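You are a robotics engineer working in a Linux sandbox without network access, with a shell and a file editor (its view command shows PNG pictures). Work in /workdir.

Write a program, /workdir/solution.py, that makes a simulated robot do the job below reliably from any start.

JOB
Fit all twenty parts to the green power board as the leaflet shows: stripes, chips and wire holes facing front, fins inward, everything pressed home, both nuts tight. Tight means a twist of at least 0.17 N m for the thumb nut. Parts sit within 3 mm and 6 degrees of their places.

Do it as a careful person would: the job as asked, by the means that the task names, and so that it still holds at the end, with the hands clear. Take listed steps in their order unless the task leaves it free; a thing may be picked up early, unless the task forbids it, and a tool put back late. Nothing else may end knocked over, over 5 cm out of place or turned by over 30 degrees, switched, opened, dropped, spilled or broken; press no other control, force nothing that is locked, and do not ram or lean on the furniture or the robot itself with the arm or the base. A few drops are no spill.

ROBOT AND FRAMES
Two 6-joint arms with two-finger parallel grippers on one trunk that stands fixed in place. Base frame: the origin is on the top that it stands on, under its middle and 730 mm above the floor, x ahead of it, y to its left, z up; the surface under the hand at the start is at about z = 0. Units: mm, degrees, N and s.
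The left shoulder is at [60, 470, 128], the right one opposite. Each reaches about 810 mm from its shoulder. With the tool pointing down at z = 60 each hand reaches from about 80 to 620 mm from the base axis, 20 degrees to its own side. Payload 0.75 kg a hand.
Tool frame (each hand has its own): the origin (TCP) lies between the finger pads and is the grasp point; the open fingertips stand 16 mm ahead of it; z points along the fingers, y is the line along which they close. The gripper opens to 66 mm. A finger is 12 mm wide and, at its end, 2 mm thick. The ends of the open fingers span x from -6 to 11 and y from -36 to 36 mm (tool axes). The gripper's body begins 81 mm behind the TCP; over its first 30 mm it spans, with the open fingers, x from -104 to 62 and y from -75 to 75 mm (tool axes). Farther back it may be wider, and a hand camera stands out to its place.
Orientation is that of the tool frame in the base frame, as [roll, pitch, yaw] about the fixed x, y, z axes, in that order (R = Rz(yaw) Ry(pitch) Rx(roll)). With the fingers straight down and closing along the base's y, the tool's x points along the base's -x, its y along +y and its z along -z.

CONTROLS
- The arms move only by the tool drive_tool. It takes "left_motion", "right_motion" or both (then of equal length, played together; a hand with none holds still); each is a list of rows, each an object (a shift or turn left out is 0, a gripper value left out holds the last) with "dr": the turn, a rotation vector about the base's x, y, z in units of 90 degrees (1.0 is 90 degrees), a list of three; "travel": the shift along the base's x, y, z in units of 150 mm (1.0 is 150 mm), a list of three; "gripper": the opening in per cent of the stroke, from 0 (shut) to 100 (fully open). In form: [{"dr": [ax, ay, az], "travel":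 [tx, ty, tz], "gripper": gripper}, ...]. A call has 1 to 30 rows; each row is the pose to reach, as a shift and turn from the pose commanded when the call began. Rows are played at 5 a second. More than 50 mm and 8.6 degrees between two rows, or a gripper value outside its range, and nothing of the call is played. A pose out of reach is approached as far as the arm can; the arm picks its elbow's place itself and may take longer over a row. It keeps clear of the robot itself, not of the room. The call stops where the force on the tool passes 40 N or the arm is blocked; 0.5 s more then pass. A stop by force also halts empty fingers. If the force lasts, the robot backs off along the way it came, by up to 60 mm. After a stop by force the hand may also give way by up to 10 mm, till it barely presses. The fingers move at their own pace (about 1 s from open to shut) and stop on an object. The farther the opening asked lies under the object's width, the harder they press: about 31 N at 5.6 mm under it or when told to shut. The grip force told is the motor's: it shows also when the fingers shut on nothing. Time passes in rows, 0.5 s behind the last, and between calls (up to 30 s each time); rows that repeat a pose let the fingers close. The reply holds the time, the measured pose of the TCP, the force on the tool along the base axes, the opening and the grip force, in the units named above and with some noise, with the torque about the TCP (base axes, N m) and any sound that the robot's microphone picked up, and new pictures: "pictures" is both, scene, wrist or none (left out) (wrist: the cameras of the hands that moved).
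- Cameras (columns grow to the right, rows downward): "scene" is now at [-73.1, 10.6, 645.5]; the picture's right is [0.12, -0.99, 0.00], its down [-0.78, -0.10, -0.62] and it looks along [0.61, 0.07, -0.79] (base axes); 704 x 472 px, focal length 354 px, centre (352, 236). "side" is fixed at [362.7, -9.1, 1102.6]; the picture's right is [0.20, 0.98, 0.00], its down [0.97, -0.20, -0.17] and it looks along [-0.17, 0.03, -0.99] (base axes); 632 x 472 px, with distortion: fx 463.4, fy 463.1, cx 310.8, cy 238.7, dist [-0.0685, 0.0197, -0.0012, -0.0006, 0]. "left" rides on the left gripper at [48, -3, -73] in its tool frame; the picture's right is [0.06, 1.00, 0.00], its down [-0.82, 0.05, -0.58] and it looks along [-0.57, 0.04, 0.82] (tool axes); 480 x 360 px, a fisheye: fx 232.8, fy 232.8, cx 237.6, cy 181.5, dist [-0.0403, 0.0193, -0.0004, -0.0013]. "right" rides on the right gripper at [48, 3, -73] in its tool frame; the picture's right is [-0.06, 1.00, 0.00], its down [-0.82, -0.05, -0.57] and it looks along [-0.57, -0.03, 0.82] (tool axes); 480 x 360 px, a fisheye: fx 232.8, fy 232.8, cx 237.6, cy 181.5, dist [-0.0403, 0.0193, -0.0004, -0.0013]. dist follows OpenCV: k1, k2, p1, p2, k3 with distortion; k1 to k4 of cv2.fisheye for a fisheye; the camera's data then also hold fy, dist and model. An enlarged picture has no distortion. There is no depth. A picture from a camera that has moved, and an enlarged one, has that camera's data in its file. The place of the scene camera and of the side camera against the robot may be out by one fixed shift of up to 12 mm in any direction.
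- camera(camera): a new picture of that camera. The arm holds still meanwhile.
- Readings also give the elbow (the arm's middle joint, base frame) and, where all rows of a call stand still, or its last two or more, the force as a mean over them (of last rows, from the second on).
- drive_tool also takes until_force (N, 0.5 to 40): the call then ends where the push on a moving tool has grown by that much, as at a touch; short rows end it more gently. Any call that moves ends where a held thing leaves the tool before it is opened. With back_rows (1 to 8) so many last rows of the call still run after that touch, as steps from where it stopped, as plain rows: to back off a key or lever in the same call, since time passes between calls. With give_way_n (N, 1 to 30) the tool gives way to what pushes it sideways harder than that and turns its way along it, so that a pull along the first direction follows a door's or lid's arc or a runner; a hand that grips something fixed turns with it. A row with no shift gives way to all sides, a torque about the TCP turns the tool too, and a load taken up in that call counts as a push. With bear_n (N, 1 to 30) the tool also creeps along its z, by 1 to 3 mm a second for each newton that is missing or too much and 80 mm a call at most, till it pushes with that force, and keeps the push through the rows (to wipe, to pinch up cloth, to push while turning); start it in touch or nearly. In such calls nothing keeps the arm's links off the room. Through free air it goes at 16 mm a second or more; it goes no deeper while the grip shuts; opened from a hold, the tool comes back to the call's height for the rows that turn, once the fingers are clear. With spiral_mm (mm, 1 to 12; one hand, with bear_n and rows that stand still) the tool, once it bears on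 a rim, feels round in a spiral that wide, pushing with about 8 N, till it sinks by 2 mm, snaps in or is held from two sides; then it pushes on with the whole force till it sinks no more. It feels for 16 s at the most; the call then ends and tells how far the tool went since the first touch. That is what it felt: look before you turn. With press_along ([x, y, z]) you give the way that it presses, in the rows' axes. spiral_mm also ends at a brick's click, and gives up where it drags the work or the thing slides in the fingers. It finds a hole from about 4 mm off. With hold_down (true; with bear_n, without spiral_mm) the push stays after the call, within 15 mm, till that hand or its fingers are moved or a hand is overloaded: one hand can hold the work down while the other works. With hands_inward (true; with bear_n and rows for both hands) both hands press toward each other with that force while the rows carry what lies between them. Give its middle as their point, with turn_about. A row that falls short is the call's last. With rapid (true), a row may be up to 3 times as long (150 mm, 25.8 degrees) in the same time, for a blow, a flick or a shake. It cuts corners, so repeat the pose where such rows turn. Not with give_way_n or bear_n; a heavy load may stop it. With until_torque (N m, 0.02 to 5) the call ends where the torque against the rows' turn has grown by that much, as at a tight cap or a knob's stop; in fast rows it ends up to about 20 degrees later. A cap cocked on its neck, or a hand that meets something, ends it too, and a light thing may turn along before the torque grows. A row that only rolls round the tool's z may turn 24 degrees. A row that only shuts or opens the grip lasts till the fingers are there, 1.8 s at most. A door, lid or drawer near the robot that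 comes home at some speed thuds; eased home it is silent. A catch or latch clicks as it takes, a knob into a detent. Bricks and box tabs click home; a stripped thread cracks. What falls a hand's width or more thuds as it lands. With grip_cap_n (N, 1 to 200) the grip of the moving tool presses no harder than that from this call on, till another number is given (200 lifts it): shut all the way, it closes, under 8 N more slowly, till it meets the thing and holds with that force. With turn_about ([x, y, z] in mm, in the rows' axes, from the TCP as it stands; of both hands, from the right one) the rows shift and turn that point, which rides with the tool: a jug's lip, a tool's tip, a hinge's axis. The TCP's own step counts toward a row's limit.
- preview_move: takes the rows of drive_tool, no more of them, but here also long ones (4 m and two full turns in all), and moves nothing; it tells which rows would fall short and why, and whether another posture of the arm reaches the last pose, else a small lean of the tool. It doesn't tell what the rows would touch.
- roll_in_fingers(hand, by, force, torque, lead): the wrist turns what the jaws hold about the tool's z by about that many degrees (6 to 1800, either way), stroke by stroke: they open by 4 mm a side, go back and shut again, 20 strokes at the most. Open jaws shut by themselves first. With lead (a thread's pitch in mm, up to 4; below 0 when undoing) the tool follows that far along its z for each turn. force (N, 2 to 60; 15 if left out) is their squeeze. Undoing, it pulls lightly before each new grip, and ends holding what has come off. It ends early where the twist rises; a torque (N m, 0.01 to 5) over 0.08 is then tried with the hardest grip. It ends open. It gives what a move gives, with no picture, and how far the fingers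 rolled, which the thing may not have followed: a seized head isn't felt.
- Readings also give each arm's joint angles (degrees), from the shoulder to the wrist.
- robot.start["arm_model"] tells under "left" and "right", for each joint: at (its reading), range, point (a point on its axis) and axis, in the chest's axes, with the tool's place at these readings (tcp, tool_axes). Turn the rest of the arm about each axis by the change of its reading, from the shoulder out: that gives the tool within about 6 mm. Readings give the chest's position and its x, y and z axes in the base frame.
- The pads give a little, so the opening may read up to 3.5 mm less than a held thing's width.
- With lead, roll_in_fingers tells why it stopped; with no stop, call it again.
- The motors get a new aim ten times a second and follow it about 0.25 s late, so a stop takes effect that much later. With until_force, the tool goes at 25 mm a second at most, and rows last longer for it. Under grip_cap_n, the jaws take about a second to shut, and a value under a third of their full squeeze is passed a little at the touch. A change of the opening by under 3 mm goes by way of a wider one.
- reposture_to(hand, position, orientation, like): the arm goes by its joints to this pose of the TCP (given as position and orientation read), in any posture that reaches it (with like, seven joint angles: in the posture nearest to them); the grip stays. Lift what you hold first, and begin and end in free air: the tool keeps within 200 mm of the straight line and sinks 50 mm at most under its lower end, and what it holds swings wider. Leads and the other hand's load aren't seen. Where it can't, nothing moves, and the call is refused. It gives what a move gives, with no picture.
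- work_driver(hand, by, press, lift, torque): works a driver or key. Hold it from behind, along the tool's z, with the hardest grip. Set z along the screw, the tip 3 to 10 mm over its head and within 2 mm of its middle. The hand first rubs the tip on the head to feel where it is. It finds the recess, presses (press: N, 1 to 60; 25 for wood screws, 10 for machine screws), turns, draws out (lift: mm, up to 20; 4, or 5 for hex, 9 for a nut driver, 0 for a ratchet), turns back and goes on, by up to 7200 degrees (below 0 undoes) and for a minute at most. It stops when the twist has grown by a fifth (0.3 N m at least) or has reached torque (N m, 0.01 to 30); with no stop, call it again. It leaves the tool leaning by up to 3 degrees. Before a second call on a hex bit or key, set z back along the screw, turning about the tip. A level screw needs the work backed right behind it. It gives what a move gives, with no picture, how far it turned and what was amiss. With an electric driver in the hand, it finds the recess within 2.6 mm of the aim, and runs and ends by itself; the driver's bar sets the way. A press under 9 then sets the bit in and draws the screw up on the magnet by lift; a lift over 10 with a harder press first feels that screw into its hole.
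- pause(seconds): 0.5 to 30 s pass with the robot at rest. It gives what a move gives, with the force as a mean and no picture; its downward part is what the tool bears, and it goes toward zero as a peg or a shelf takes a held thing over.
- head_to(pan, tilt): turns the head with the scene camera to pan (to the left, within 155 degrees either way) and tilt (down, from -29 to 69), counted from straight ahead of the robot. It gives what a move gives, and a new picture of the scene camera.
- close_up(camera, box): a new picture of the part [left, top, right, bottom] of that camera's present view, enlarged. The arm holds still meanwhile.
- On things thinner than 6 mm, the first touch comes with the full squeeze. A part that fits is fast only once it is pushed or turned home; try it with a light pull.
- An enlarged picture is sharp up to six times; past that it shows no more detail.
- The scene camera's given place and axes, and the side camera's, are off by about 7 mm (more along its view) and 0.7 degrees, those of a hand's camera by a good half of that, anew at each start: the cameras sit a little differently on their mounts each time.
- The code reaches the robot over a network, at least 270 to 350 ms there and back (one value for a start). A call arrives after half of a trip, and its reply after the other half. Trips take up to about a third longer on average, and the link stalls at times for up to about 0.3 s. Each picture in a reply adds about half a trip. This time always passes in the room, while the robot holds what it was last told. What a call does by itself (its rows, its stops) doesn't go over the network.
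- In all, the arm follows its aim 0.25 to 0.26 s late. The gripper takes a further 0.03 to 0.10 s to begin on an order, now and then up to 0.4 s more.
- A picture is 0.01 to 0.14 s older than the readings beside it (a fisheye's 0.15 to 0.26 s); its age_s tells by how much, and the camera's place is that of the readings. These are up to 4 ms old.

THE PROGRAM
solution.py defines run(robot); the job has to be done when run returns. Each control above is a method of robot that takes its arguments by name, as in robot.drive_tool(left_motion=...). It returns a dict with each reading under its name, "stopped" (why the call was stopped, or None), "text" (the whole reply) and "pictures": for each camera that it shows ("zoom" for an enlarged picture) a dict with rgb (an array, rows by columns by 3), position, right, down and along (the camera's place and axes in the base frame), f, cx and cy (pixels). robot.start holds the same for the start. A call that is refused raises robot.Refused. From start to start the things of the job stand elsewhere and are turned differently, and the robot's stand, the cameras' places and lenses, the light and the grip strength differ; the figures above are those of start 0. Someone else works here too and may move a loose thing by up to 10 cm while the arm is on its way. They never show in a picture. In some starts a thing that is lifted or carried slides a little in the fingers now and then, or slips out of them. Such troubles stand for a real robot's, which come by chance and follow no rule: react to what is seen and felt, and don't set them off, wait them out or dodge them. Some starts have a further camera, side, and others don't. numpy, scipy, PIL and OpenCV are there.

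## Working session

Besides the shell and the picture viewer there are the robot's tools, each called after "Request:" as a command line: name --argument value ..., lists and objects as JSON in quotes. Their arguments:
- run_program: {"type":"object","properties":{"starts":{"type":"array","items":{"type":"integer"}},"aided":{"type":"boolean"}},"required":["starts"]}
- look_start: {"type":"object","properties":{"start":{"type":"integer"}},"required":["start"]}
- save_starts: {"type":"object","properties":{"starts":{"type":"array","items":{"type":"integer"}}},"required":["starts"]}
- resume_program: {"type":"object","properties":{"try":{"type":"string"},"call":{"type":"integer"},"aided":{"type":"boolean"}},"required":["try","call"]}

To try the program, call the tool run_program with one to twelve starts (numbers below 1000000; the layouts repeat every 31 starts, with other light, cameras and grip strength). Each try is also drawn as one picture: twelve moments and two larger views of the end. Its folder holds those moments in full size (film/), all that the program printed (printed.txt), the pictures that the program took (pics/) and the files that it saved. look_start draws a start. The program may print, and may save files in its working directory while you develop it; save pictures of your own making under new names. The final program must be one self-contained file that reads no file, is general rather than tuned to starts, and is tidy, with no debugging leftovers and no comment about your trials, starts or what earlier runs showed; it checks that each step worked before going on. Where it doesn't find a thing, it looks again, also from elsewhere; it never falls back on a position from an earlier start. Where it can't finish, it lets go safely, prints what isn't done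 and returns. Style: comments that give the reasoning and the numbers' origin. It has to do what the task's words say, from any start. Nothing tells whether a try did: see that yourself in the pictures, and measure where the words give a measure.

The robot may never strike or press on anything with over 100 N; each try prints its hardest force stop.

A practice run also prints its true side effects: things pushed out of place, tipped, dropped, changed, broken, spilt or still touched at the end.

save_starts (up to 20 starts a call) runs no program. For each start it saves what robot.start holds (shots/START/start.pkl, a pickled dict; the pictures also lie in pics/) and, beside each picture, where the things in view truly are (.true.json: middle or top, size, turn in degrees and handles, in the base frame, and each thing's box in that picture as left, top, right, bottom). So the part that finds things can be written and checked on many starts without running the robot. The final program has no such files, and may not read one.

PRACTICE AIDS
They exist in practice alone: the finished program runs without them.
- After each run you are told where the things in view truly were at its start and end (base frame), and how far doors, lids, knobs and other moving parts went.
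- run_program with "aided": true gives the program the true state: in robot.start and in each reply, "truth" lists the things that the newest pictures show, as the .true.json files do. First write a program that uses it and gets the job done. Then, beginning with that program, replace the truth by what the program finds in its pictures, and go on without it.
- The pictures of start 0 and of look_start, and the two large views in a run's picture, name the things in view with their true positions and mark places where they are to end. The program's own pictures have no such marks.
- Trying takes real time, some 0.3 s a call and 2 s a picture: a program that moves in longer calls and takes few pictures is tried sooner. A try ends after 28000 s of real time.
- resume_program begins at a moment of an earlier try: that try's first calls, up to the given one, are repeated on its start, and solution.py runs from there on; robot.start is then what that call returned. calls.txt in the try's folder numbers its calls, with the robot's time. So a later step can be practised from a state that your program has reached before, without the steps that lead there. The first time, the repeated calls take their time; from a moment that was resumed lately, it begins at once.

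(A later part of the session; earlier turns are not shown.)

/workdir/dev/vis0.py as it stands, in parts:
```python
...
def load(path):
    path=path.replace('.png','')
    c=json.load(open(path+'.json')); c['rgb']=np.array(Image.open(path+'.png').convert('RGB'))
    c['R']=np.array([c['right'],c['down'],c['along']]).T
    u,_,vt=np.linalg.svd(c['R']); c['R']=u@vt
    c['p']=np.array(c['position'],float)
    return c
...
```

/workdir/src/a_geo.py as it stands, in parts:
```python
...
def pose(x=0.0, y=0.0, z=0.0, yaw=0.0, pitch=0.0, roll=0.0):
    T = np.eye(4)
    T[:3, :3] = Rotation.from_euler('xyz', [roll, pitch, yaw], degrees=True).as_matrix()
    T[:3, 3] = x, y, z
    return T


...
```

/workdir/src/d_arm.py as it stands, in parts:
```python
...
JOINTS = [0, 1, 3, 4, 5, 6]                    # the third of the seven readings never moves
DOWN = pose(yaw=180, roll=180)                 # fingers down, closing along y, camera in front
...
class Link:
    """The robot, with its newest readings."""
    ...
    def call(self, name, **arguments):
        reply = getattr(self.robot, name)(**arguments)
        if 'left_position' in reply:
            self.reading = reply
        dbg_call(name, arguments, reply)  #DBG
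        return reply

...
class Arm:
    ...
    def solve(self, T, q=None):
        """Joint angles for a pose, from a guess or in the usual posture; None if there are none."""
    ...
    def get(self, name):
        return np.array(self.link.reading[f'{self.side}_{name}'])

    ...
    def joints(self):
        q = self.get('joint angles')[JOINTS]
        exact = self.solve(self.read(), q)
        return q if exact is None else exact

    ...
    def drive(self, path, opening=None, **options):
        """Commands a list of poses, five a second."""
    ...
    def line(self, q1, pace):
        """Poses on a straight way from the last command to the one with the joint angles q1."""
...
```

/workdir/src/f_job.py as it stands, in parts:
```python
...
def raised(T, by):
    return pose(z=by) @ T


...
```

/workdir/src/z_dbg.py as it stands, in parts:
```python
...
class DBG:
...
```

View /workdir/tmp/m.png

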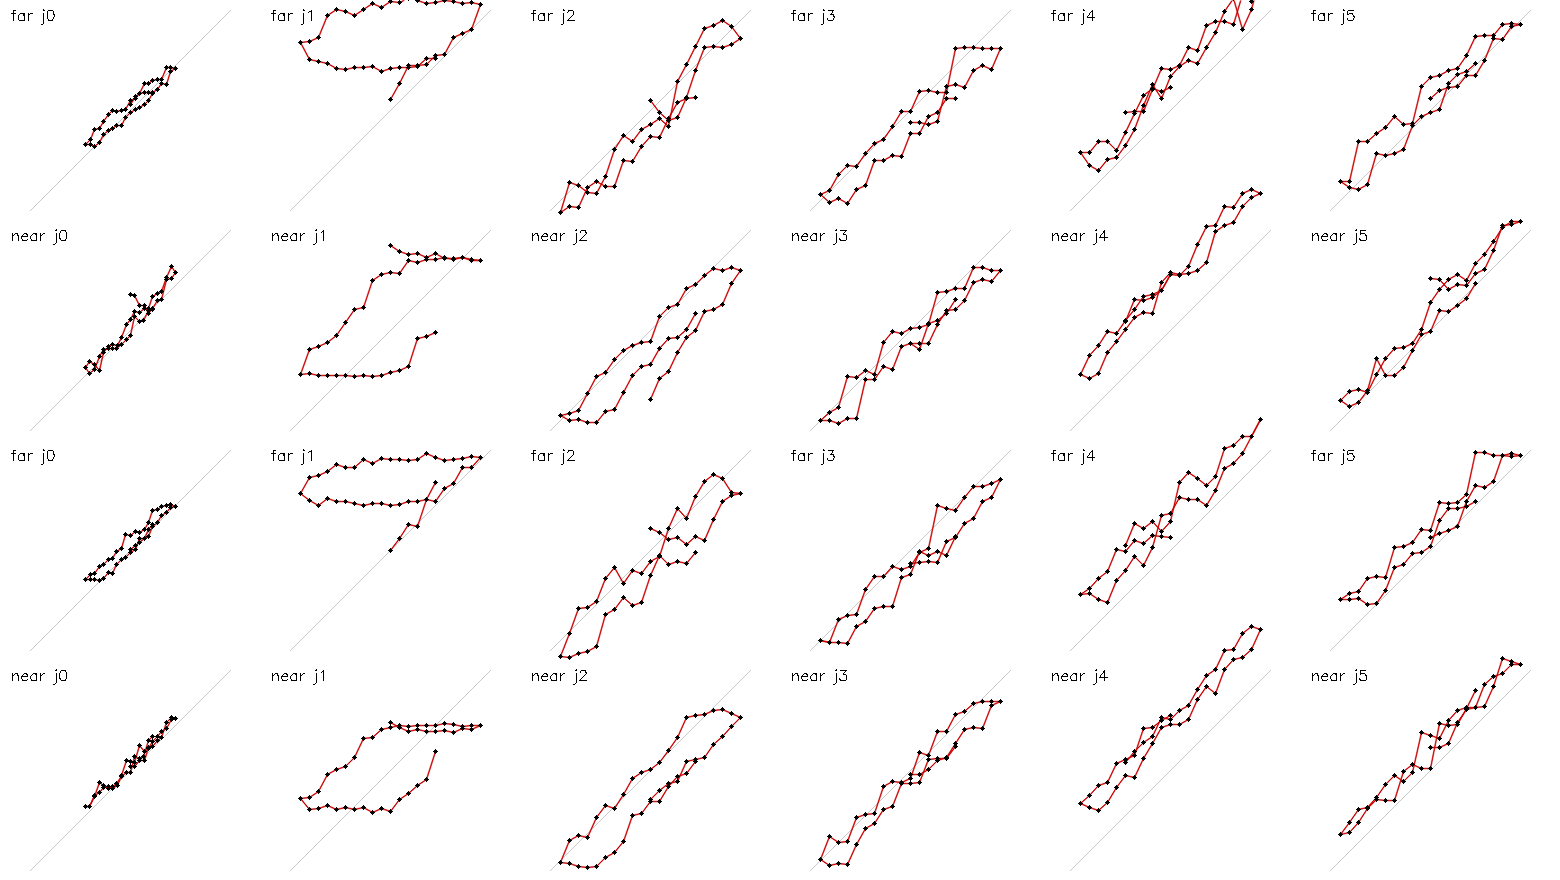

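```bash
cd /workdir && cat > dev/an3.py <<'E'
import pickle, numpy as np, sys
from scipy.spatial.transform import Rotation as R
np.set_printoptions(precision=2, suppress=True, linewidth=220)
D=pickle.load(open(f'runs/{sys.argv[1]}/id.pkl','rb'))
for d in D[:71]:
    if d[0] in('far','near'): q0,J=d[1],d[3]; continue
    dq=d[2]-d[1][-1]
    h=np.radians(q0[0]); Rz=R.from_euler('z',-h).as_matrix()
    print(d[0],'%.2f'%(d[1][-1]-q0)[1],dq,'pitch %.2f'%(dq[1]+dq[2]+dq[4]),'rtz',Rz@(J[:3]@dq),'F',Rz@d[4],Rz@d[5],'%.1f'%d[6])
E
python dev/an3.py 011_start1
```

```text
loop 0.00 [ 0.11  0.19  0.17 -0.2   0.38  0.21] pitch 0.74 rtz [-1.88  0.29 -2.62] F [-12.1   -0.03  -4.1 ] [ 0.   -0.18  0.01] 4.4
loop 0.15 [ 0.15  0.29 -0.18 -0.35  0.47  0.18] pitch 0.59 rtz [-0.97  0.19 -1.76] F [-13.06  -0.27  -4.2 ] [ 0.04 -0.23  0.04] 5.5
loop 0.30 [ 0.14  0.45 -0.46 -0.54  0.67  0.09] pitch 0.66 rtz [-0.64 -0.63 -1.7 ] F [-4.19 -0.51 -0.5 ] [ 0.03 -0.    0.03] 6.7
loop 0.45 [ 0.07  0.3  -0.57 -0.63  0.7  -0.05] pitch 0.43 rtz [-0.39 -1.51  0.26] F [-0.28 -0.61  3.1 ] [-0.02  0.17  0.01] 7.8
loop 0.60 [-0.    0.17 -0.38 -0.2   0.55 -0.01] pitch 0.35 rtz [-0.56 -0.7   0.41] F [ 2.61 -0.23  2.7 ] [-0.03  0.13  0.05] 9.0
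loop 0.75 [-0.07  0.17 -0.08 -0.31  0.39 -0.16] pitch 0.48 rtz [-1.04 -1.7  -1.15] F [3.92 0.05 2.3 ] [0.01 0.12 0.06] 10.2
loop 0.90 [-0.09  0.03  0.14 -0.52  0.23 -0.06] pitch 0.40 rtz [-1.31 -2.65 -1.  ] F [ 3.76 -0.08  2.9 ] [-0.04  0.13  0.05] 11.3
loop 1.05 [-0.08  0.17  0.01 -0.38  0.54  0.16] pitch 0.71 rtz [-1.88 -2.07 -1.58] F [-10.84  -0.17  -1.1 ] [-0.04 -0.2   0.  ] 12.4
loop 1.20 [-0.17  0.09 -0.14 -0.45  0.68 -0.01] pitch 0.62 rtz [-1.86 -3.14 -0.03] F [-4.59  0.32  0.4 ] [-0.06  0.06  0.02] 13.6
loop 1.35 [-0.03  0.01 -0.25 -0.67  0.65  0.06] pitch 0.41 rtz [-1.4  -2.61  1.24] F [0.09 0.2  2.9 ] [-0.    0.21  0.02] 14.7
loop 1.50 [-0.05  0.27 -0.29 -0.46  0.8  -0.06] pitch 0.78 rtz [-1.72 -2.04 -0.95] F [-12.38   0.01  -2.6 ] [-0.03 -0.22 -0.02] 15.8
loop 1.35 [ 0.04  0.45  0.04 -0.31  0.44  0.1 ] pitch 0.93 rtz [-1.63 -0.69 -4.3 ] F [6.77 1.28 2.2 ] [-0.06  0.18  0.03] 16.9
loop 1.20 [ 0.11  0.58  0.29 -0.16  0.2   0.24] pitch 1.08 rtz [-1.67  0.45 -6.86] F [-1.31 -0.28 -0.3 ] [-0.06 -0.11 -0.02] 18.0
loop 1.05 [-0.    0.77  0.37  0.    0.24  0.2 ] pitch 1.37 rtz [-2.03 -0.01 -8.93] F [-3.46 -1.59 -1.8 ] [-0.01 -0.02  0.  ] 19.1
loop 0.90 [0.06 0.93 0.47 0.15 0.12 0.34] pitch 1.52 rtz [ -1.97   1.11 -10.99] F [-3.5  -0.09 -1.9 ] [ 0.05 -0.08 -0.03] 20.3
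loop 0.75 [0.12 1.05 0.32 0.28 0.17 0.48] pitch 1.53 rtz [ -1.59   2.05 -11.22] F [-8.25  0.1  -2.9 ] [ 0.04 -0.2  -0.01] 21.4
loop 0.60 [ 0.16  1.19  0.17 -0.3   0.29  0.32] pitch 1.64 rtz [ -1.44   0.38 -11.74] F [-6.98 -0.05 -3.  ] [ 0.06 -0.21 -0.03] 22.5
loop 0.45 [ 0.22  1.38  0.03 -0.14  0.53  0.26] pitch 1.93 rtz [ -1.78   1.48 -12.71] F [-7.85  1.05 -3.2 ] [ 0.07 -0.17 -0.04] 23.6
loop 0.30 [ 0.14  1.57 -0.57  0.03  0.73  0.36] pitch 1.72 rtz [ -0.34   1.35 -11.31] F [4.16 0.23 1.5 ] [ 0.06  0.18 -0.03] 24.7
loop 0.15 [ 0.13  1.65 -0.28  0.16  0.36  0.43] pitch 1.73 rtz [ -0.07   1.75 -13.66] F [2.27 0.52 0.2 ] [ 0.05 -0.03 -0.04] 25.8
loop 0.00 [ 0.16  1.82 -0.24 -0.02  0.56  0.54] pitch 2.14 rtz [ -0.89   1.41 -15.34] F [-3.83  0.16 -4.1 ] [ 0.08 -0.24 -0.01] 26.9
loop -0.15 [ 0.09  1.87 -0.17  0.13  0.59  0.54] pitch 2.29 rtz [ -1.22   1.23 -16.2 ] F [-5.9   0.04 -4.3 ] [ 0.05 -0.22 -0.03] 28.0
loop -0.30 [ 0.15  2.08 -0.22  0.04  0.53  0.08] pitch 2.39 rtz [ -0.83   1.47 -17.85] F [ 6.82 -0.08  1.6 ] [ 0.07  0.18 -0.04] 29.2
loop -0.45 [ 0.21  2.13  0.03 -0.03  0.34  0.22] pitch 2.50 rtz [ -1.     1.77 -19.61] F [ 6.55  1.24 -1.2 ] [ 0.05 -0.02  0.  ] 30.3
loop -0.60 [ 0.3   2.19 -0.06  0.04  0.46  0.49] pitch 2.58 rtz [ -1.12   2.91 -19.67] F [-1.96 -0.91 -4.8 ] [ 0.06 -0.18 -0.03] 31.4
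loop -0.75 [ 0.31  2.4  -0.35  0.03  0.56  0.47] pitch 2.61 rtz [ -0.4    2.9  -20.11] F [-1.14 -0.01 -4.1 ] [ 0.06 -0.18  0.02] 32.5
loop -0.90 [ 0.27  2.59 -0.48 -0.03  0.75  0.51] pitch 2.85 rtz [ -0.58   2.42 -21.08] F [-1.78  0.63 -4.3 ] [ 0.06 -0.18 -0.03] 33.6
loop -1.05 [ 0.23  2.64 -0.31  0.13  0.81  0.54] pitch 3.14 rtz [ -1.41   2.58 -22.47] F [-0.28 -0.61 -3.8 ] [ 0.03 -0.21 -0.03] 34.7
loop -1.20 [ 0.29  2.41 -0.05  0.13  0.16  0.68] pitch 2.52 rtz [ -0.09   3.07 -21.78] F [ 9.66  1.02 -0.3 ] [ 0.07 -0.09 -0.02] 35.8
loop -1.35 [0.2  2.5  0.14 0.01 0.33 0.16] pitch 2.97 rtz [ -1.32   1.85 -23.59] F [-1.04  0.83 -4.1 ] [ 0.04 -0.2  -0.01] 37.0
loop -1.50 [ 0.18  2.64 -0.2   0.1   0.75  0.31] pitch 3.20 rtz [ -1.61   2.02 -23.06] F [ 4.22  1.43 -3.1 ] [ 0.07  0.01 -0.03] 38.0
loop -1.35 [ 0.11  2.2  -0.25 -0.19  0.47  0.07] pitch 2.42 rtz [ -0.48   0.33 -18.78] F [ 0.61 -0.28 -2.5 ] [ 0.02 -0.19  0.01] 39.4
loop -1.20 [-0.    2.01 -0.41 -0.26  0.73 -0.12] pitch 2.33 rtz [ -0.84  -0.91 -16.22] F [ 7.02 -0.81 -0.4 ] [0.03 0.15 0.01] 40.5
loop -1.05 [-0.    1.83 -0.24 -0.5   0.39 -0.18] pitch 1.98 rtz [ -0.27  -1.75 -15.47] F [12.96  0.07  3.  ] [0.03 0.17 0.03] 41.6
loop -0.90 [ 0.05  1.6  -0.28 -0.42  0.58  0.19] pitch 1.89 rtz [ -0.81  -1.05 -13.1 ] F [-5.5  -0.15 -3.4 ] [-0.06 -0.21  0.03] 42.7
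loop -0.75 [ 0.04  1.43 -0.51 -0.51  0.74  0.01] pitch 1.66 rtz [ -0.59  -1.43 -10.43] F [ 4.25 -0.21 -0.2 ] [-0.04  0.19  0.  ] 43.8
loop -0.60 [-0.01  1.32 -0.66 -0.24  0.81 -0.11] pitch 1.47 rtz [-0.34 -0.89 -8.55] F [4.37 0.28 1.5 ] [-0.04  0.11  0.02] 45.1
loop -0.45 [-0.03  1.16 -0.39 -0.38  0.54 -0.2 ] pitch 1.32 rtz [-0.39 -1.59 -8.59] F [ 8.12 -1.22  2.4 ] [-0.06  0.18  0.06] 46.2
loop -0.30 [-0.09  1.03 -0.55 -0.45  0.76  0.05] pitch 1.24 rtz [-0.57 -2.43 -6.54] F [ 5.18 -0.74  1.7 ] [-0.06  0.06  0.01] 47.2
loop -0.15 [-0.03  0.8  -0.45 -0.61  0.6   0.04] pitch 0.95 rtz [-0.39 -2.45 -4.98] F [ 6.54 -0.04  2.8 ] [-0.08  0.13  0.  ] 48.3
loop 0.00 [-0.04  0.71 -0.43 -0.39  0.69 -0.04] pitch 0.97 rtz [-0.81 -1.68 -4.22] F [-4.93  0.43 -1.7 ] [-0.05 -0.19  0.01] 49.4
loop 0.15 [-0.07  0.57 -0.6  -0.54  0.85 -0.14] pitch 0.82 rtz [-0.78 -2.47 -2.06] F [-3.57  0.48 -0.2 ] [-0.05  0.03  0.  ] 50.5
loop 0.30 [-0.1   0.42 -0.43 -0.4   0.64  0.14] pitch 0.64 rtz [-0.69 -2.33 -1.6 ] F [ 4.85 -0.49  3.8 ] [-0.05  0.2   0.02] 51.6
loop 0.45 [-0.12  0.28 -0.32 -0.48  0.44  0.15] pitch 0.41 rtz [-0.39 -2.79 -0.94] F [ 4.96 -0.79  4.  ] [-0.1   0.25  0.01] 52.8
loop 0.60 [-0.14  0.27 -0.41 -0.4   0.59  0.06] pitch 0.44 rtz [-0.57 -2.62 -0.29] F [-6.17  0.21 -1.2 ] [-0.06 -0.19  0.01] 53.9
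loop 0.75 [-0.09  0.11 -0.54 -0.54  0.71  0.03] pitch 0.29 rtz [-0.58 -2.69  1.77] F [ 2.01 -0.45  3.1 ] [-0.02  0.25  0.04] 55.0
app1 0.00 [-0.31  0.95  0.02 -0.44  0.21 -0.4 ] pitch 1.19 rtz [-0.69 -4.33 -8.82] F [ 8.73 -0.22  1.9 ] [-0.08  0.17  0.02] 56.7
app1 0.00 [-0.18  0.85 -0.6  -0.47  0.66 -0.38] pitch 0.90 rtz [-0.06 -3.26 -4.61] F [ 4.25 -0.21  2.7 ] [-0.09  0.24  0.01] 58.5
app1 0.00 [-0.25  0.83 -0.85 -0.35  0.77 -0.46] pitch 0.75 rtz [ 0.41 -3.53 -3.1 ] F [ 5.84 -0.6   3.5 ] [-0.05  0.16  0.04] 60.2
app1 0.00 [-0.05  0.89 -0.92 -0.6   0.95  0.15] pitch 0.93 rtz [ 0.02 -2.56 -3.31] F [ 6.03 -0.2   2.3 ] [-0.07  0.21  0.02] 62.0
app1 0.00 [-0.2   0.82 -0.32 -0.51  0.63  0.  ] pitch 1.13 rtz [-0.94 -3.59 -5.83] F [ 7.51 -0.94  1.9 ] [-0.06  0.19  0.03] 63.7
app1 0.00 [-0.16  0.83 -0.75 -0.25  0.88 -0.06] pitch 0.95 rtz [-0.31 -2.31 -3.61] F [ 6.26 -1.29  3.5 ] [-0.09  0.2   0.02] 65.5
app3 0.00 [ 0.01  0.95 -0.57 -0.57  0.82  0.21] pitch 1.21 rtz [-0.75 -1.9  -5.73] F [ 6.26 -0.65  3.4 ] [-0.07  0.2  -0.02] 67.6
app3 0.00 [-0.25  0.85 -0.66 -0.31  0.84 -0.05] pitch 1.03 rtz [-0.49 -3.36 -4.31] F [6.48 0.04 2.3 ] [-0.05  0.15  0.01] 69.7
app3 0.00 [-0.07  0.92 -1.01 -0.59  1.15  0.02] pitch 1.06 rtz [-0.35 -2.73 -3.12] F [6.34 0.05 3.2 ] [-0.06  0.22  0.02] 71.9
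app3 0.00 [-0.04  0.91 -1.08 -0.61  1.1  -0.04] pitch 0.92 rtz [ 0.1  -2.5  -2.61] F [ 4.82 -0.77  2.5 ] [-0.07  0.21  0.  ] 74.1
app3 0.00 [ 0.08  0.87  0.01 -0.64  0.4  -0.01] pitch 1.28 rtz [-1.32 -1.48 -8.04] F [ 8.78 -0.44  2.4 ] [-0.06  0.17  0.01] 76.2
app3 0.00 [-0.14  0.82  0.13 -0.43  0.23  0.16] pitch 1.19 rtz [-1.18 -2.78 -8.23] F [ 0.06 -0.08 -0.8 ] [-0.03 -0.2  -0.04] 78.6
app8 0.00 [-0.07  0.94 -1.14 -0.59  1.27  0.13] pitch 1.07 rtz [-0.27 -2.67 -2.62] F [-0.05 -0.42  1.4 ] [-0.07  0.2   0.03] 81.7
app8 0.00 [-0.16  0.84 -1.16 -0.54  1.17 -0.06] pitch 0.85 rtz [ 0.15 -3.36 -1.61] F [ 4.36 -0.5   3.2 ] [-0.07  0.2   0.02] 84.8
app8 0.00 [-0.19  1.    0.18 -0.36  0.06 -0.19] pitch 1.25 rtz [ -0.74  -2.97 -10.12] F [6.36 0.19 1.4 ] [-0.06  0.07  0.04] 87.9
app8 0.00 [ 0.    0.89 -0.46 -0.73  0.65  0.21] pitch 1.08 rtz [-0.54 -2.5  -5.73] F [5.89 0.46 3.3 ] [-0.07  0.21  0.03] 91.0
app8 0.00 [-0.1   0.88 -0.87 -0.25  0.94 -0.  ] pitch 0.95 rtz [-0.1  -1.76 -3.5 ] F [ 5.24 -0.82  2.8 ] [-0.05  0.21 -0.01] 94.2
app8 0.00 [-0.03  0.88 -0.17 -0.51  0.42 -0.03] pitch 1.13 rtz [-0.76 -2.04 -7.12] F [ 1.48 -0.74  0.9 ] [-0.02 -0.    0.03] 97.3
dith 0.00 [ 0.12  1.43 -0.02 -0.14  0.39  0.31] pitch 1.80 rtz [ -1.12   0.65 -12.94] F [-1.17  0.35 -1.4 ] [ 0.04 -0.   -0.01] 101.0
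dith 0.00 [ 0.07  1.21  0.28 -0.14  0.3   0.26] pitch 1.80 rtz [ -1.89   0.17 -12.55] F [-4.17  0.27 -1.8 ] [ 0.05 -0.03  0.03] 104.8
dith 0.00 [ 0.05  1.46  0.65 -0.25 -0.02  0.24] pitch 2.09 rtz [ -2.05  -0.44 -16.77] F [ 0.14  0.62 -2.2 ] [-0.07 -0.2   0.01] 108.5
dith 0.00 [ 0.1   1.35 -0.06 -0.16  0.37  0.29] pitch 1.66 rtz [ -0.89   0.33 -12.03] F [ 0.94  1.39 -1.6 ] [-0.05 -0.17 -0.02] 112.2
dith 0.00 [ 0.19  1.39 -0.2  -0.21  0.55  0.38] pitch 1.74 rtz [ -1.04   0.99 -11.63] F [-6.98 -0.05 -3.4 ] [-0.06 -0.19 -0.04] 115.9
dith 0.00 [-0.07  1.43 -0.18 -0.24  0.35  0.13] pitch 1.59 rtz [ -0.38  -1.44 -12.12] F [ 6.26 -0.65  1.6 ] [0.05 0.03 0.01] 119.7
```

```bash
cd /workdir && cat > exp/e4.py <<'E'
def run(robot):
    link = Link(robot)
    arm = Arm(link, 'right')
    arm.command[:3, :3] = DOWN[:3, :3]
    def show(tag):
        dq = arm.joints() - arm.solve(arm.command, arm.joints())
        print(tag, link.reading['time_s'], arm.get('joint angles')[JOINTS], dq, arm.get('position'), arm.get('force'), arm.get('ft_torque'), file=DBG.log)
    T = pose(385, -60, 135) @ DOWN
    q0 = arm.solve(T)
    arm.drive(arm.line(q0, 45)); show('go')
    for k in range(8):
        link.call('pause', seconds=0.5); show('pause')
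    for k in range(8):
        arm.drive([arm.command]); show('zero')
    for k in range(12):
        arm.drive([raised(arm.command, -0.02)]); show('tiny')
    for k in range(20):
        arm.drive([raised(arm.command, -1)]); show('1mm')
    for k in range(12):
        arm.drive([pose(0.3, 0.37) @ arm.command]); show('rad')
E
python build.py exp/e4.py
```

```text
(no output)
```

Request:
run_program --starts '[1]'

```text
start 1: the program ran to its end; ended at 73 s after 61 calls; force stops 0; side effects: none; picture: runs/012_start1/film.png
truly, at the start (base frame, mm): transistor heat sink middle [331.0, 484.0, 32.0], turned -89.0 degrees; transistor heat sink middle [333.0, 353.0, 32.0], turned -89.0 degrees; cooling fan middle [402.0, 349.0, 39.0], turned 1.0 degrees; clamp bar middle [401.0, 470.0, 19.0], turned -89.0 degrees; film capacitor middle [270.0, 513.0, 24.0], turned -89.0 degrees; film capacitor middle [271.0, 444.0, 24.0], turned -89.0 degrees; large transformer middle [451.0, -199.0, 33.0], turned -79.0 degrees; small transformer middle [397.0, -332.0, 24.0], turned -79.0 degrees; ring choke middle [467.0, -285.0, 31.0], turned 11.0 degrees; relay middle [332.0, -341.0, 22.0], turned -79.0 degrees; thumb nut middle [272.0, 379.0, 22.0], turned -89.0 degrees; thumb nut middle [273.0, 319.0, 22.0], turned -89.0 degrees; striped capacitor middle [209.0, 513.0, 34.0], turned -89.0 degrees; striped capacitor middle [210.0, 449.0, 34.0], turned 1.0 degrees; striped capacitor middle [211.0, 385.0, 34.0], turned 91.0 degrees; striped capacitor middle [212.0, 322.0, 34.0], turned -89.0 degrees
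truly, at the end (base frame, mm): transistor heat sink middle [331.0, 484.0, 32.0], turned -89.0 degrees; transistor heat sink middle [333.0, 353.0, 32.0], turned -89.0 degrees; cooling fan middle [402.0, 349.0, 39.0], turned 1.0 degrees; clamp bar middle [401.0, 470.0, 19.0], turned -89.0 degrees; film capacitor middle [270.0, 513.0, 24.0], turned -89.0 degrees; film capacitor middle [271.0, 444.0, 24.0], turned -89.0 degrees; large transformer middle [451.0, -199.0, 33.0], turned -79.0 degrees; small transformer middle [397.0, -332.0, 24.0], turned -79.0 degrees; ring choke middle [467.0, -285.0, 31.0], turned 11.0 degrees; relay middle [332.0, -341.0, 22.0], turned -79.0 degrees; thumb nut middle [272.0, 379.0, 22.0], turned -89.0 degrees; thumb nut middle [273.0, 319.0, 22.0], turned -89.0 degrees; striped capacitor middle [209.0, 513.0, 34.0], turned -89.0 degrees; striped capacitor middle [210.0, 449.0, 34.0], turned 1.0 degrees; striped capacitor middle [211.0, 385.0, 34.0], turned 91.0 degrees; striped capacitor middle [212.0, 322.0, 34.0], turned -89.0 degrees
```

```bash
cd /workdir && grep -v 'drive\|   pause' runs/012_start1/log.txt | cut -c1-200
```

```text
go 3.4 [51.7 35.7 55.2 -0.1 89.9 51.7] [ 0.09  0.01  0.44 -0.2   0.28  0.09] [383.3 -61.9 132.6] [ -8.  -10.8  -2.2] [ 0.16 -0.05  0.  ]
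pause 4.7 [51.7 35.8 55.  -0.2 90.  51.7] [ 0.1   0.13  0.2  -0.2   0.41  0.2 ] [383.5 -61.5 132.8] [-7.3 -9.3 -4. ] [ 0.14 -0.11  0.01]
pause 6.2 [51.7 35.8 54.9 -0.2 90.  51.7] [ 0.12  0.17  0.14 -0.2   0.42  0.12] [383.5 -61.3 132.7] [-5.8 -9.  -1.9] [ 0.18 -0.06  0.  ]
pause 7.6 [51.7 35.8 54.9 -0.2 90.  51.7] [ 0.13  0.21  0.05 -0.2   0.47  0.13] [383.5 -61.1 132.8] [-5.7 -7.8 -2.8] [ 0.18 -0.09  0.02]
pause 9.0 [51.7 35.9 54.8 -0.2 90.  51.7] [ 0.14  0.24  0.01 -0.2   0.49  0.14] [383.5 -61.  132.8] [-5.8 -8.1 -2.6] [ 0.19 -0.06  0.04]
pause 10.4 [51.7 35.9 54.8 -0.2 90.  51.7] [ 0.14  0.26 -0.04 -0.2   0.52  0.14] [383.5 -60.9 132.9] [-6.4 -8.5 -3.3] [ 0.19 -0.09  0.03]
pause 11.8 [51.7 35.9 54.7 -0.2 90.1 51.7] [ 0.2   0.25 -0.04 -0.28  0.47  0.2 ] [383.4 -60.6 133. ] [-5.9 -7.4 -2.3] [ 0.19 -0.09  0.03]
pause 13.2 [51.8 35.9 54.7 -0.2 90.1 51.7] [ 0.19  0.21 -0.01 -0.21  0.39  0.19] [383.4 -60.4 133.1] [-5.6 -6.8 -2.1] [ 0.18 -0.09 -0.02]
pause 14.6 [51.8 36.  54.6 -0.2 90.1 51.7] [ 0.2   0.23 -0.04 -0.21  0.4   0.2 ] [383.4 -60.3 133.1] [-5.  -6.5 -1.5] [ 0.17 -0.05  0.04]
zero 15.7 [51.8 36.  54.6 -0.2 90.1 51.7] [ 0.23  0.33 -0.19 -0.28  0.54  0.23] [383.4 -60.2 133. ] [-4.1 -7.4 -2.3] [ 0.14 -0.05  0.03]
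zero 16.8 [51.8 36.  54.6 -0.2 90.1 51.7] [ 0.23  0.33 -0.19 -0.28  0.54  0.23] [383.4 -60.2 133. ] [-4.6 -5.9 -1.2] [ 0.12 -0.05  0.03]
zero 17.8 [51.8 36.  54.5 -0.2 90.1 51.7] [ 0.24  0.35 -0.23 -0.28  0.55  0.24] [383.4 -60.1 133. ] [-4.1 -4.8 -1.8] [ 0.12 -0.07  0.  ]
zero 19.0 [51.8 36.  54.5 -0.2 90.2 51.7] [ 0.23  0.33 -0.19 -0.28  0.54  0.23] [383.4 -60.2 133. ] [-3.6 -4.5 -1.5] [ 0.09 -0.04  0.02]
zero 20.1 [51.8 36.1 54.5 -0.2 90.2 51.7] [ 0.23  0.33 -0.17 -0.28  0.52  0.23] [383.4 -60.2 132.9] [-2.9 -5.3  0.1] [ 0.07 -0.02  0.04]
zero 21.3 [51.8 36.1 54.5 -0.2 90.2 51.7] [ 0.24  0.35 -0.21 -0.28  0.53  0.24] [383.4 -60.1 132.9] [-4.5 -4.7 -1.2] [ 0.06 -0.05  0.01]
zero 22.4 [51.8 36.1 54.5 -0.2 90.2 51.7] [ 0.24  0.35 -0.19 -0.28  0.51  0.24] [383.4 -60.1 132.8] [-3.5 -3.7 -0.7] [ 0.07 -0.07  0.01]
zero 23.4 [51.8 36.1 54.5 -0.2 90.2 51.7] [ 0.24  0.35 -0.17 -0.28  0.5   0.24] [383.4 -60.1 132.7] [-3.3 -4.3 -1.3] [ 0.1  -0.02  0.  ]
tiny 24.6 [51.8 36.1 54.4 -0.2 90.2 51.7] [ 0.21  0.43 -0.3  -0.2   0.6   0.21] [383.4 -60.  132.6] [-2.3 -4.2 -1. ] [0.09 0.01 0.06]
tiny 25.7 [51.8 36.1 54.4 -0.2 90.2 51.8] [ 0.21  0.43 -0.29 -0.2   0.59  0.21] [383.4 -60.  132.5] [-2.5 -3.9 -0.1] [ 0.08 -0.04  0.01]
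tiny 26.8 [51.8 36.1 54.4 -0.2 90.2 51.8] [ 0.22  0.49 -0.39 -0.2   0.64  0.22] [383.5 -59.8 132.5] [-2.6 -3.8 -1.1] [ 0.08 -0.02 -0.02]
tiny 27.8 [51.8 36.2 54.4 -0.2 90.2 51.8] [ 0.22  0.52 -0.42 -0.2   0.64  0.22] [383.5 -59.7 132.4] [-2.3 -3.8  0.9] [ 0.05 -0.01  0.02]
tiny 29.0 [51.8 36.2 54.4 -0.2 90.2 51.8] [ 0.26  0.57 -0.5  -0.26  0.74  0.26] [383.4 -59.7 132.3] [-1.6 -2.6 -0.9] [ 0.08 -0.02  0.02]
tiny 30.0 [51.8 36.2 54.4 -0.2 90.2 51.8] [ 0.26  0.57 -0.51 -0.26  0.75  0.26] [383.4 -59.7 132.3] [-2.1 -3.4 -0.4] [ 0.06 -0.02  0.03]
tiny 31.2 [51.8 36.2 54.4 -0.2 90.2 51.8] [ 0.26  0.57 -0.49 -0.26  0.73  0.26] [383.4 -59.7 132.2] [-2.6 -2.2 -0.3] [ 0.08 -0.04  0.02]
tiny 32.3 [51.8 36.2 54.4 -0.2 90.2 51.8] [ 0.26  0.57 -0.48 -0.26  0.72  0.26] [383.4 -59.7 132.1] [-1.  -2.1 -0.5] [ 0.06 -0.04  0.  ]
tiny 33.5 [51.8 36.2 54.4 -0.2 90.2 51.8] [ 0.26  0.57 -0.46 -0.26  0.7   0.26] [383.4 -59.7 132. ] [-2.  -1.5  0.1] [0.02 0.02 0.05]
tiny 34.6 [51.8 36.2 54.4 -0.2 90.2 51.8] [ 0.23  0.59 -0.43 -0.26  0.66  0.23] [383.6 -59.8 131.7] [-1.6 -2.6  0.1] [ 0.03 -0.03  0.01]
tiny 35.7 [51.8 36.3 54.4 -0.2 90.2 51.8] [ 0.23  0.59 -0.42 -0.26  0.64  0.23] [383.6 -59.8 131.6] [-2.5 -2.5 -0.6] [ 0.02 -0.05  0.01]
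tiny 36.7 [51.8 36.3 54.4 -0.2 90.2 51.8] [ 0.23  0.59 -0.4  -0.26  0.63  0.23] [383.6 -59.8 131.5] [-1.7 -2.1 -0.1] [0.05 0.01 0.02]
1mm 37.9 [51.8 36.3 54.4 -0.2 90.2 51.8] [ 0.24  0.61 -0.61 -0.26  0.81  0.24] [383.6 -59.7 131.4] [-5.4 -6.9 -2.7] [ 0.08 -0.04  0.  ]
1mm 39.0 [51.8 36.3 54.3 -0.2 90.2 51.8] [ 0.23  0.62 -0.82 -0.26  1.01  0.23] [383.7 -59.7 131.4] [0.4 0.2 0.9] [-0.16  0.16 -0.01]
1mm 40.1 [51.8 36.3 54.4 -0.2 90.1 51.8] [ 0.25  0.62 -0.98 -0.28  1.03  0.26] [383.9 -59.2 131.2] [2.2 2.7 2.8] [-0.14  0.13  0.  ]
1mm 41.2 [51.8 36.3 54.7 -0.2 89.7 51.8] [ 0.22  0.71 -0.95 -0.26  1.05  0.22] [384.  -59.5 129.2] [2.4 3.5 3. ] [-0.15  0.13  0.01]
1mm 42.4 [51.8 36.3 55.  -0.2 89.5 51.8] [ 0.21  0.73 -0.92 -0.26  1.    0.21] [384.1 -59.5 127.9] [2.4 3.6 3.3] [-0.13  0.11 -0.04]
1mm 43.6 [51.8 36.4 55.1 -0.2 89.4 51.8] [ 0.23  0.7  -0.86 -0.26  0.98  0.23] [383.9 -59.5 126.9] [2.8 3.2 3. ] [-0.15  0.14  0.01]
1mm 44.7 [51.8 36.4 55.3 -0.2 89.1 51.8] [ 0.19  0.73 -0.86 -0.26  0.94  0.2 ] [384.2 -59.6 125.6] [2.6 3.5 3.5] [-0.13  0.12  0.01]
1mm 45.9 [51.8 36.4 55.6 -0.2 88.8 51.8] [ 0.2   0.75 -0.79 -0.26  0.85  0.21] [384.2 -59.5 124. ] [3.3 4.  2.7] [-0.16  0.12 -0.02]
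1mm 47.0 [51.8 36.4 55.7 -0.2 88.7 51.8] [ 0.19  0.71 -0.78 -0.26  0.89  0.19] [384.2 -59.7 123.4] [2.2 3.8 3. ] [-0.13  0.14  0.02]
1mm 48.1 [51.8 36.4 56.2 -0.2 88.5 51.8] [ 0.21  0.72 -0.51 -0.3   0.83  0.22] [383.7 -60.3 120.9] [3.6 4.2 3.7] [-0.15  0.11 -0.04]
1mm 49.3 [51.8 36.4 56.2 -0.2 88.3 51.8] [ 0.18  0.71 -0.62 -0.24  0.86  0.19] [383.9 -60.1 120.5] [3.4 4.1 2.8] [-0.15  0.13 -0.02]
1mm 50.4 [51.8 36.4 56.5 -0.2 88.2 51.8] [ 0.18  0.71 -0.57 -0.3   0.9   0.19] [383.9 -60.5 119.3] [3.1 4.7 2.7] [-0.11  0.07 -0.02]
1mm 51.5 [51.8 36.4 56.5 -0.2 88.  51.8] [ 0.18  0.68 -0.66 -0.32  0.87  0.19] [384.2 -60.2 119. ] [2.5 4.6 2.9] [-0.15  0.13 -0.05]
1mm 52.7 [51.7 36.4 56.6 -0.2 87.8 51.8] [ 0.17  0.64 -0.67 -0.26  0.84  0.28] [384.2 -60.  118.4] [3.3 3.4 3.5] [-0.15  0.1   0.01]
1mm 53.8 [51.7 36.4 56.8 -0.2 87.7 51.8] [ 0.17  0.69 -0.77 -0.32  0.97  0.28] [384.3 -60.2 117.5] [1.1 0.3 1.2] [-0.09  0.08  0.03]
1mm 54.9 [51.7 36.5 56.8 -0.2 87.7 51.8] [ 0.17  0.68 -0.9  -0.32  1.12  0.28] [384.3 -60.2 117.3] [-1.1 -1.   1.3] [-0.18  0.12  0.  ]
1mm 56.1 [51.7 36.5 57.2 -0.2 87.2 51.8] [ 0.18  0.71 -0.66 -0.32  0.85  0.3 ] [384.2 -60.1 114.8] [4.1 2.5 2.8] [-0.16  0.15  0.01]
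1mm 57.2 [51.7 36.5 57.4 -0.2 87.1 51.8] [ 0.15  0.62 -0.47 -0.24  0.81  0.26] [383.9 -60.6 113.6] [2.7 4.3 3.1] [-0.16  0.16  0.02]
1mm 58.4 [51.7 36.5 57.7 -0.2 86.9 51.8] [ 0.14  0.62 -0.36 -0.3   0.77  0.26] [383.9 -61.  112. ] [2.6 3.5 2.4] [-0.12  0.08  0.03]
1mm 59.5 [51.7 36.5 57.8 -0.2 86.7 51.8] [ 0.11  0.64 -0.52 -0.24  0.83  0.23] [384.2 -60.7 111.6] [3.2 3.4 2.6] [-0.13  0.15  0.02]
rad 60.6 [51.7 36.5 57.8 -0.2 86.7 51.8] [ 0.09  0.47 -0.15 -0.24  0.64  0.21] [384.2 -61.  111.3] [-1.6 -2.3  0. ] [-0.06  0.09 -0.01]
rad 61.9 [51.7 36.5 57.8 -0.2 86.7 51.8] [ 0.09  0.35  0.08 -0.24  0.53  0.21] [384.2 -61.  111.2] [-2.9 -4.  -1.1] [ 0.04  0.   -0.01]
rad 63.0 [51.7 36.5 57.8 -0.2 86.7 51.8] [ 0.08  0.28  0.19 -0.24  0.49  0.2 ] [384.4 -60.9 111.3] [-7.1 -8.1 -2.9] [ 0.13 -0.06  0.01]
rad 64.1 [51.7 36.6 57.3 -0.2 86.8 51.8] [ 0.11  0.18  0.   -0.28  0.49  0.22] [385.1 -59.9 113.1] [ -7.8 -10.1  -2.2] [ 0.15 -0.11  0.02]
rad 65.3 [51.7 36.6 57.3 -0.2 86.8 51.8] [ 0.11  0.11  0.11 -0.28  0.46  0.23] [385.2 -59.7 113.2] [-7.  -9.2 -3. ] [ 0.15 -0.11 -0.01]
rad 66.4 [51.7 36.9 56.8 -0.2 87.  51.8] [ 0.13  0.34 -0.22 -0.34  0.63  0.25] [385.9 -58.9 112.8] [-7.7 -9.6 -2.8] [ 0.13 -0.16 -0.03]
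rad 67.5 [51.7 37.  56.7 -0.3 87.  51.8] [ 0.1   0.18  0.04 -0.28  0.45  0.22] [386.  -58.8 112.9] [-4.2 -6.1 -1. ] [ 0.07 -0.08  0.02]
rad 68.6 [51.7 37.1 56.6 -0.3 87.1 51.8] [ 0.13  0.24  0.11 -0.34  0.4   0.25] [386.2 -58.5 112. ] [ -8.  -10.6  -3.3] [ 0.18 -0.15  0.01]
rad 69.7 [51.7 37.2 56.3 -0.3 87.2 51.8] [ 0.1   0.18  0.14 -0.28  0.36  0.22] [386.6 -58.1 112.4] [-8.  -9.7 -2.7] [ 0.18 -0.1   0.01]
rad 70.8 [51.7 37.3 56.3 -0.3 87.2 51.8] [ 0.11  0.17  0.24 -0.34  0.35  0.23] [386.8 -58.1 112. ] [-6.8 -8.9 -3.2] [ 0.08 -0.1  -0.01]
rad 71.9 [51.7 37.4 56.  -0.3 87.3 51.8] [ 0.07  0.12  0.18 -0.28  0.37  0.18] [387.3 -57.7 112.7] [-6.7 -7.1 -1.8] [ 0.14 -0.09  0.  ]
rad 73.1 [51.7 37.5 55.7 -0.3 87.5 51.8] [ 0.06  0.13  0.01 -0.28  0.53  0.18] [387.7 -57.3 113.5] [-7.7 -9.1 -3. ] [ 0.15 -0.11  0.04]
```

```bash
cd /workdir && cat dev/lib.py | head -70; cat dev/show.py; cat dev/layout.py | head -40; ls shots/0 shots/0/pics dev; python - <<'E'
import pickle
d=pickle.load(open('/workdir/runs/010_start3/f0034_bearings.pkl','rb')); import cv2
print(d['f'],d['centre'],cv2.imdecode(d['rgb'],1).shape)
E
```

```text
import json, os, sys, pickle, glob
import numpy as np
from PIL import Image, ImageDraw
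PF='/workdir/dev/params.json'
PV=json.load(open(PF)) if os.path.exists(PF) else {}
USED={}
def P(n,d):
    USED[n]=d
    return PV.get(n,d)
for _f in ('a_geo','b_see','c_models'):
    exec(compile(open(f'/workdir/src/{_f}.py').read(),f'/workdir/src/{_f}.py','exec'))
np.set_printoptions(precision=2,suppress=True,linewidth=160)
def saveP(): json.dump({k:round(float(v),3) for k,v in PV.items()},open(PF,'w'),indent=0,sort_keys=True)
def pic(path):
    path=path.replace('.png','')
    c=json.load(open(path+'.json')); c['rgb']=np.array(Image.open(path+'.png').convert('RGB'))
    return c
def view(path,T=None):
    c=pic(path); v=View(c,camera_pose(c) if T is None else T); v.name=os.path.basename(path); v.pic=c; return v
def overlay(v,things,others=[],scale=2,gamma=0.7,crop=False,rot=False):
    t=Trace(v,things,others,spacing=3,most=5000)
    im=Image.fromarray((255*(v.pic['rgb']/255)**gamma).astype(np.uint8)).resize(tuple(int(x) for x in v.size*scale),Image.BICUBIC)
    d=ImageDraw.Draw(im)
    if len(t.points):
        o,w=t.measure(5); ok=(w*(np.abs(o)<1.2)).max(1)>0.25
        for p,k in zip(t.pixels*scale,ok): d.rectangle([p[0]-.9,p[1]-.9,p[0]+.4,p[1]+.4],fill=(0,255,255) if k else (255,0,0))
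        if crop:
            a=t.pixels.min(0)*scale-25;b=t.pixels.max(0)*scale+25; im=im.crop((*a.astype(int),*b.astype(int)))
    if rot: im=im.rotate(180)
    ImageDraw.Draw(im).text((2,2),v.name,fill=(255,255,0))
    return im
def sheet(ims,out='/workdir/tmp/m.png',width=1500):
    x=y=h=0;pos=[]
    for i in ims:
        if x+i.width>width and x: x=0;y+=h;h=0
        pos.append((x,y));x+=i.width;h=max(h,i.height)
    W=Image.new('RGB',(max(p[0]+i.width for p,i in zip(pos,ims)),y+h))
    for p,i in zip(pos,ims): W.paste(i,p)
    W.save(out)
def bundle(obs,free,iters=(6,4,3,2,1.5,1,1,.8,.8),psig=1.5,verbose=True):
    """obs: dicts(view, make (-> solids, world frame), others, group (shared camera step), sigma, pivot)."""
    groups=[]
    for o in obs:
        if o['group'] not in groups: groups.append(o['group'])
    G=len(groups); n=len(free); acc={g:np.zeros(6) for g in groups}
    p0=np.array([PV.get(k,USED[k]) for k in free],float)
    for k,v in zip(free,p0): PV[k]=v
    for blur in iters:
        cache={}
        for o in obs:
            m=o['make']
            if m not in cache:
                sh=Shape(m()); D=[]
                for k in free:
                    PV[k]+=.01; D.append((np.vstack([s.points for s in m()])-sh.points)/.01); PV[k]-=.01
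                cache[m]=(sh,np.array(D).reshape(n,-1,3))
        rows=[];offs=[];wts=[]
        for o in obs:
            sh,D=cache[o['make']]; v=o['view']; T=o.get('T',np.eye(4))
            t=Trace(v,[(sh,T)],o.get('others',[]),most=o.get('most',1500))
            if len(t.points)<10: continue
            J=np.zeros((len(t.points),6*G+n)); g=groups.index(o['group'])
            J[:,6*g:6*g+6]=t.slopes(o['pivot'])
            e=t.source[0][t.edge]
            for j in range(n):
                d=(D[j][e[:,0]]*(1-t.share[:,None])+D[j][e[:,1]]*t.share[:,None])@T[:3,:3].T
                J[:,6*G+j]=((v.project(t.points+.01*d)-t.pixels)*t.normals).sum(1)/.01
            sc=o.get('scale',1)
            a,b=t.measure(int(max(5,4*max(iters))),folds=blur<.9);rows.append(J/sc);offs.append(a/sc);wts.append(b)
        J=np.vstack(rows);a=np.vstack(offs);b=np.vstack(wts)
import sys,pickle,cv2,numpy as np,os
from PIL import Image,ImageDraw
def im(f,scale=1,gamma=.7,marks=True):
    d=pickle.load(open(f,'rb'));rgb=cv2.imdecode(d['rgb'],1)[...,::-1]
    I=Image.fromarray((255*(rgb/255)**gamma).astype(np.uint8)).resize((int(rgb.shape[1]*scale),int(rgb.shape[0]*scale)),Image.BICUBIC);D=ImageDraw.Draw(I)
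    if marks and d['traces'] and d['borne'] is not None:
        for p,k in zip(np.vstack(d['traces'])*scale,d['borne']): D.rectangle([p[0]-.9,p[1]-.9,p[0]+.3,p[1]+.3],fill=(0,255,255) if k else (255,0,0))
    if rgb.shape[0]==rgb.shape[1]: I=I.rotate(180)
    ImageDraw.Draw(I).text((2,2),os.path.basename(f)[:-4],fill=(255,255,0));return I
if __name__=='__main__':
    import glob
    from lib import sheet
    run=sys.argv[1];sc=float(sys.argv[2])
    sheet([im(f,sc,marks=not os.environ.get('RAW')) for n in sys.argv[3:] for f in sorted(glob.glob(f'/workdir/runs/{run}/f{int(n):04d}_*.pkl'))[-1:]],width=int(os.environ.get('W',1500)))
from lib import *
LAY={'L':[('bar',clamp_bar,93.4,49.8,0),('fan',fan,91.8,-71.2,90),('hs1',heat_sink,21.2,65.2,0),('hs2',heat_sink,21.2,-65.8,0),('film1',film_capacitor,-37,95.5,0),('film2',film_capacitor,-37,26.5,0),
('nut1',thumb_nut,-37.5,-38.5,0),('nut2',thumb_nut,-37.5,-98.5,0),('cap1',striped_capacitor,-98,96.8,0),('cap2',striped_capacitor,-98,32.8,90),('cap3',striped_capacitor,-98,-31.2,180),('cap4',striped_capacitor,-98,-94.3,0)],
'R':[('lT',large_transformer,66,33.8,0),('chk',choke,66,-53.7,90),('sT',small_transformer,-12,-86.6,0),('relay',relay,-77.4,-83.2,0),('blue',blue_card,-11,69.7,0),('red',red_card,-13,-14.6,180),('term',terminal_block,-77.4,-6,0),('fuse',fuse,-77.4,76,0)]}
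def place(n,x,y,yaw): return pose(P('at.'+n+'x',x),P('at.'+n+'y',y),P('at.fusez',9) if n=='fuse' else 0,yaw)
def whole(k):
    s=mat(P('mat.Lx',124),P('mat.Ly',123.5)) if k=='L' else mat(P('mat.Rx',100),P('mat.Ry',111))
    for n,fn,x,y,yaw in LAY[k]: s=s+[a.moved(place(n,x,y,yaw)) for a in fn()]
    return s
def wholeL(): return whole('L')
def wholeR(): return whole('R')
WH={'L':wholeL,'R':wholeR}
dev:
an1.py
an2.py
an3.py
f_board.py
f_board2.py
f_board3.py
f_fing.py
f_mat.py
f_mat2.py
f_mat3.py
kin0.py
layout.py
lib.py
params.json
plot.py
reach.py
show.py
vis0.py
x_base.py

shots/0:
pics
start.pkl

shots/0/pics:
000_left.json
000_left.png
000_left.true.json
000_right.json
000_right.png
000_right.true.json
000_scene.json
000_scene.png
000_scene.true.json
000_side.json
000_side.png
000_side.true.json
210.6 [233.9 266.7] (480, 480, 3)
```

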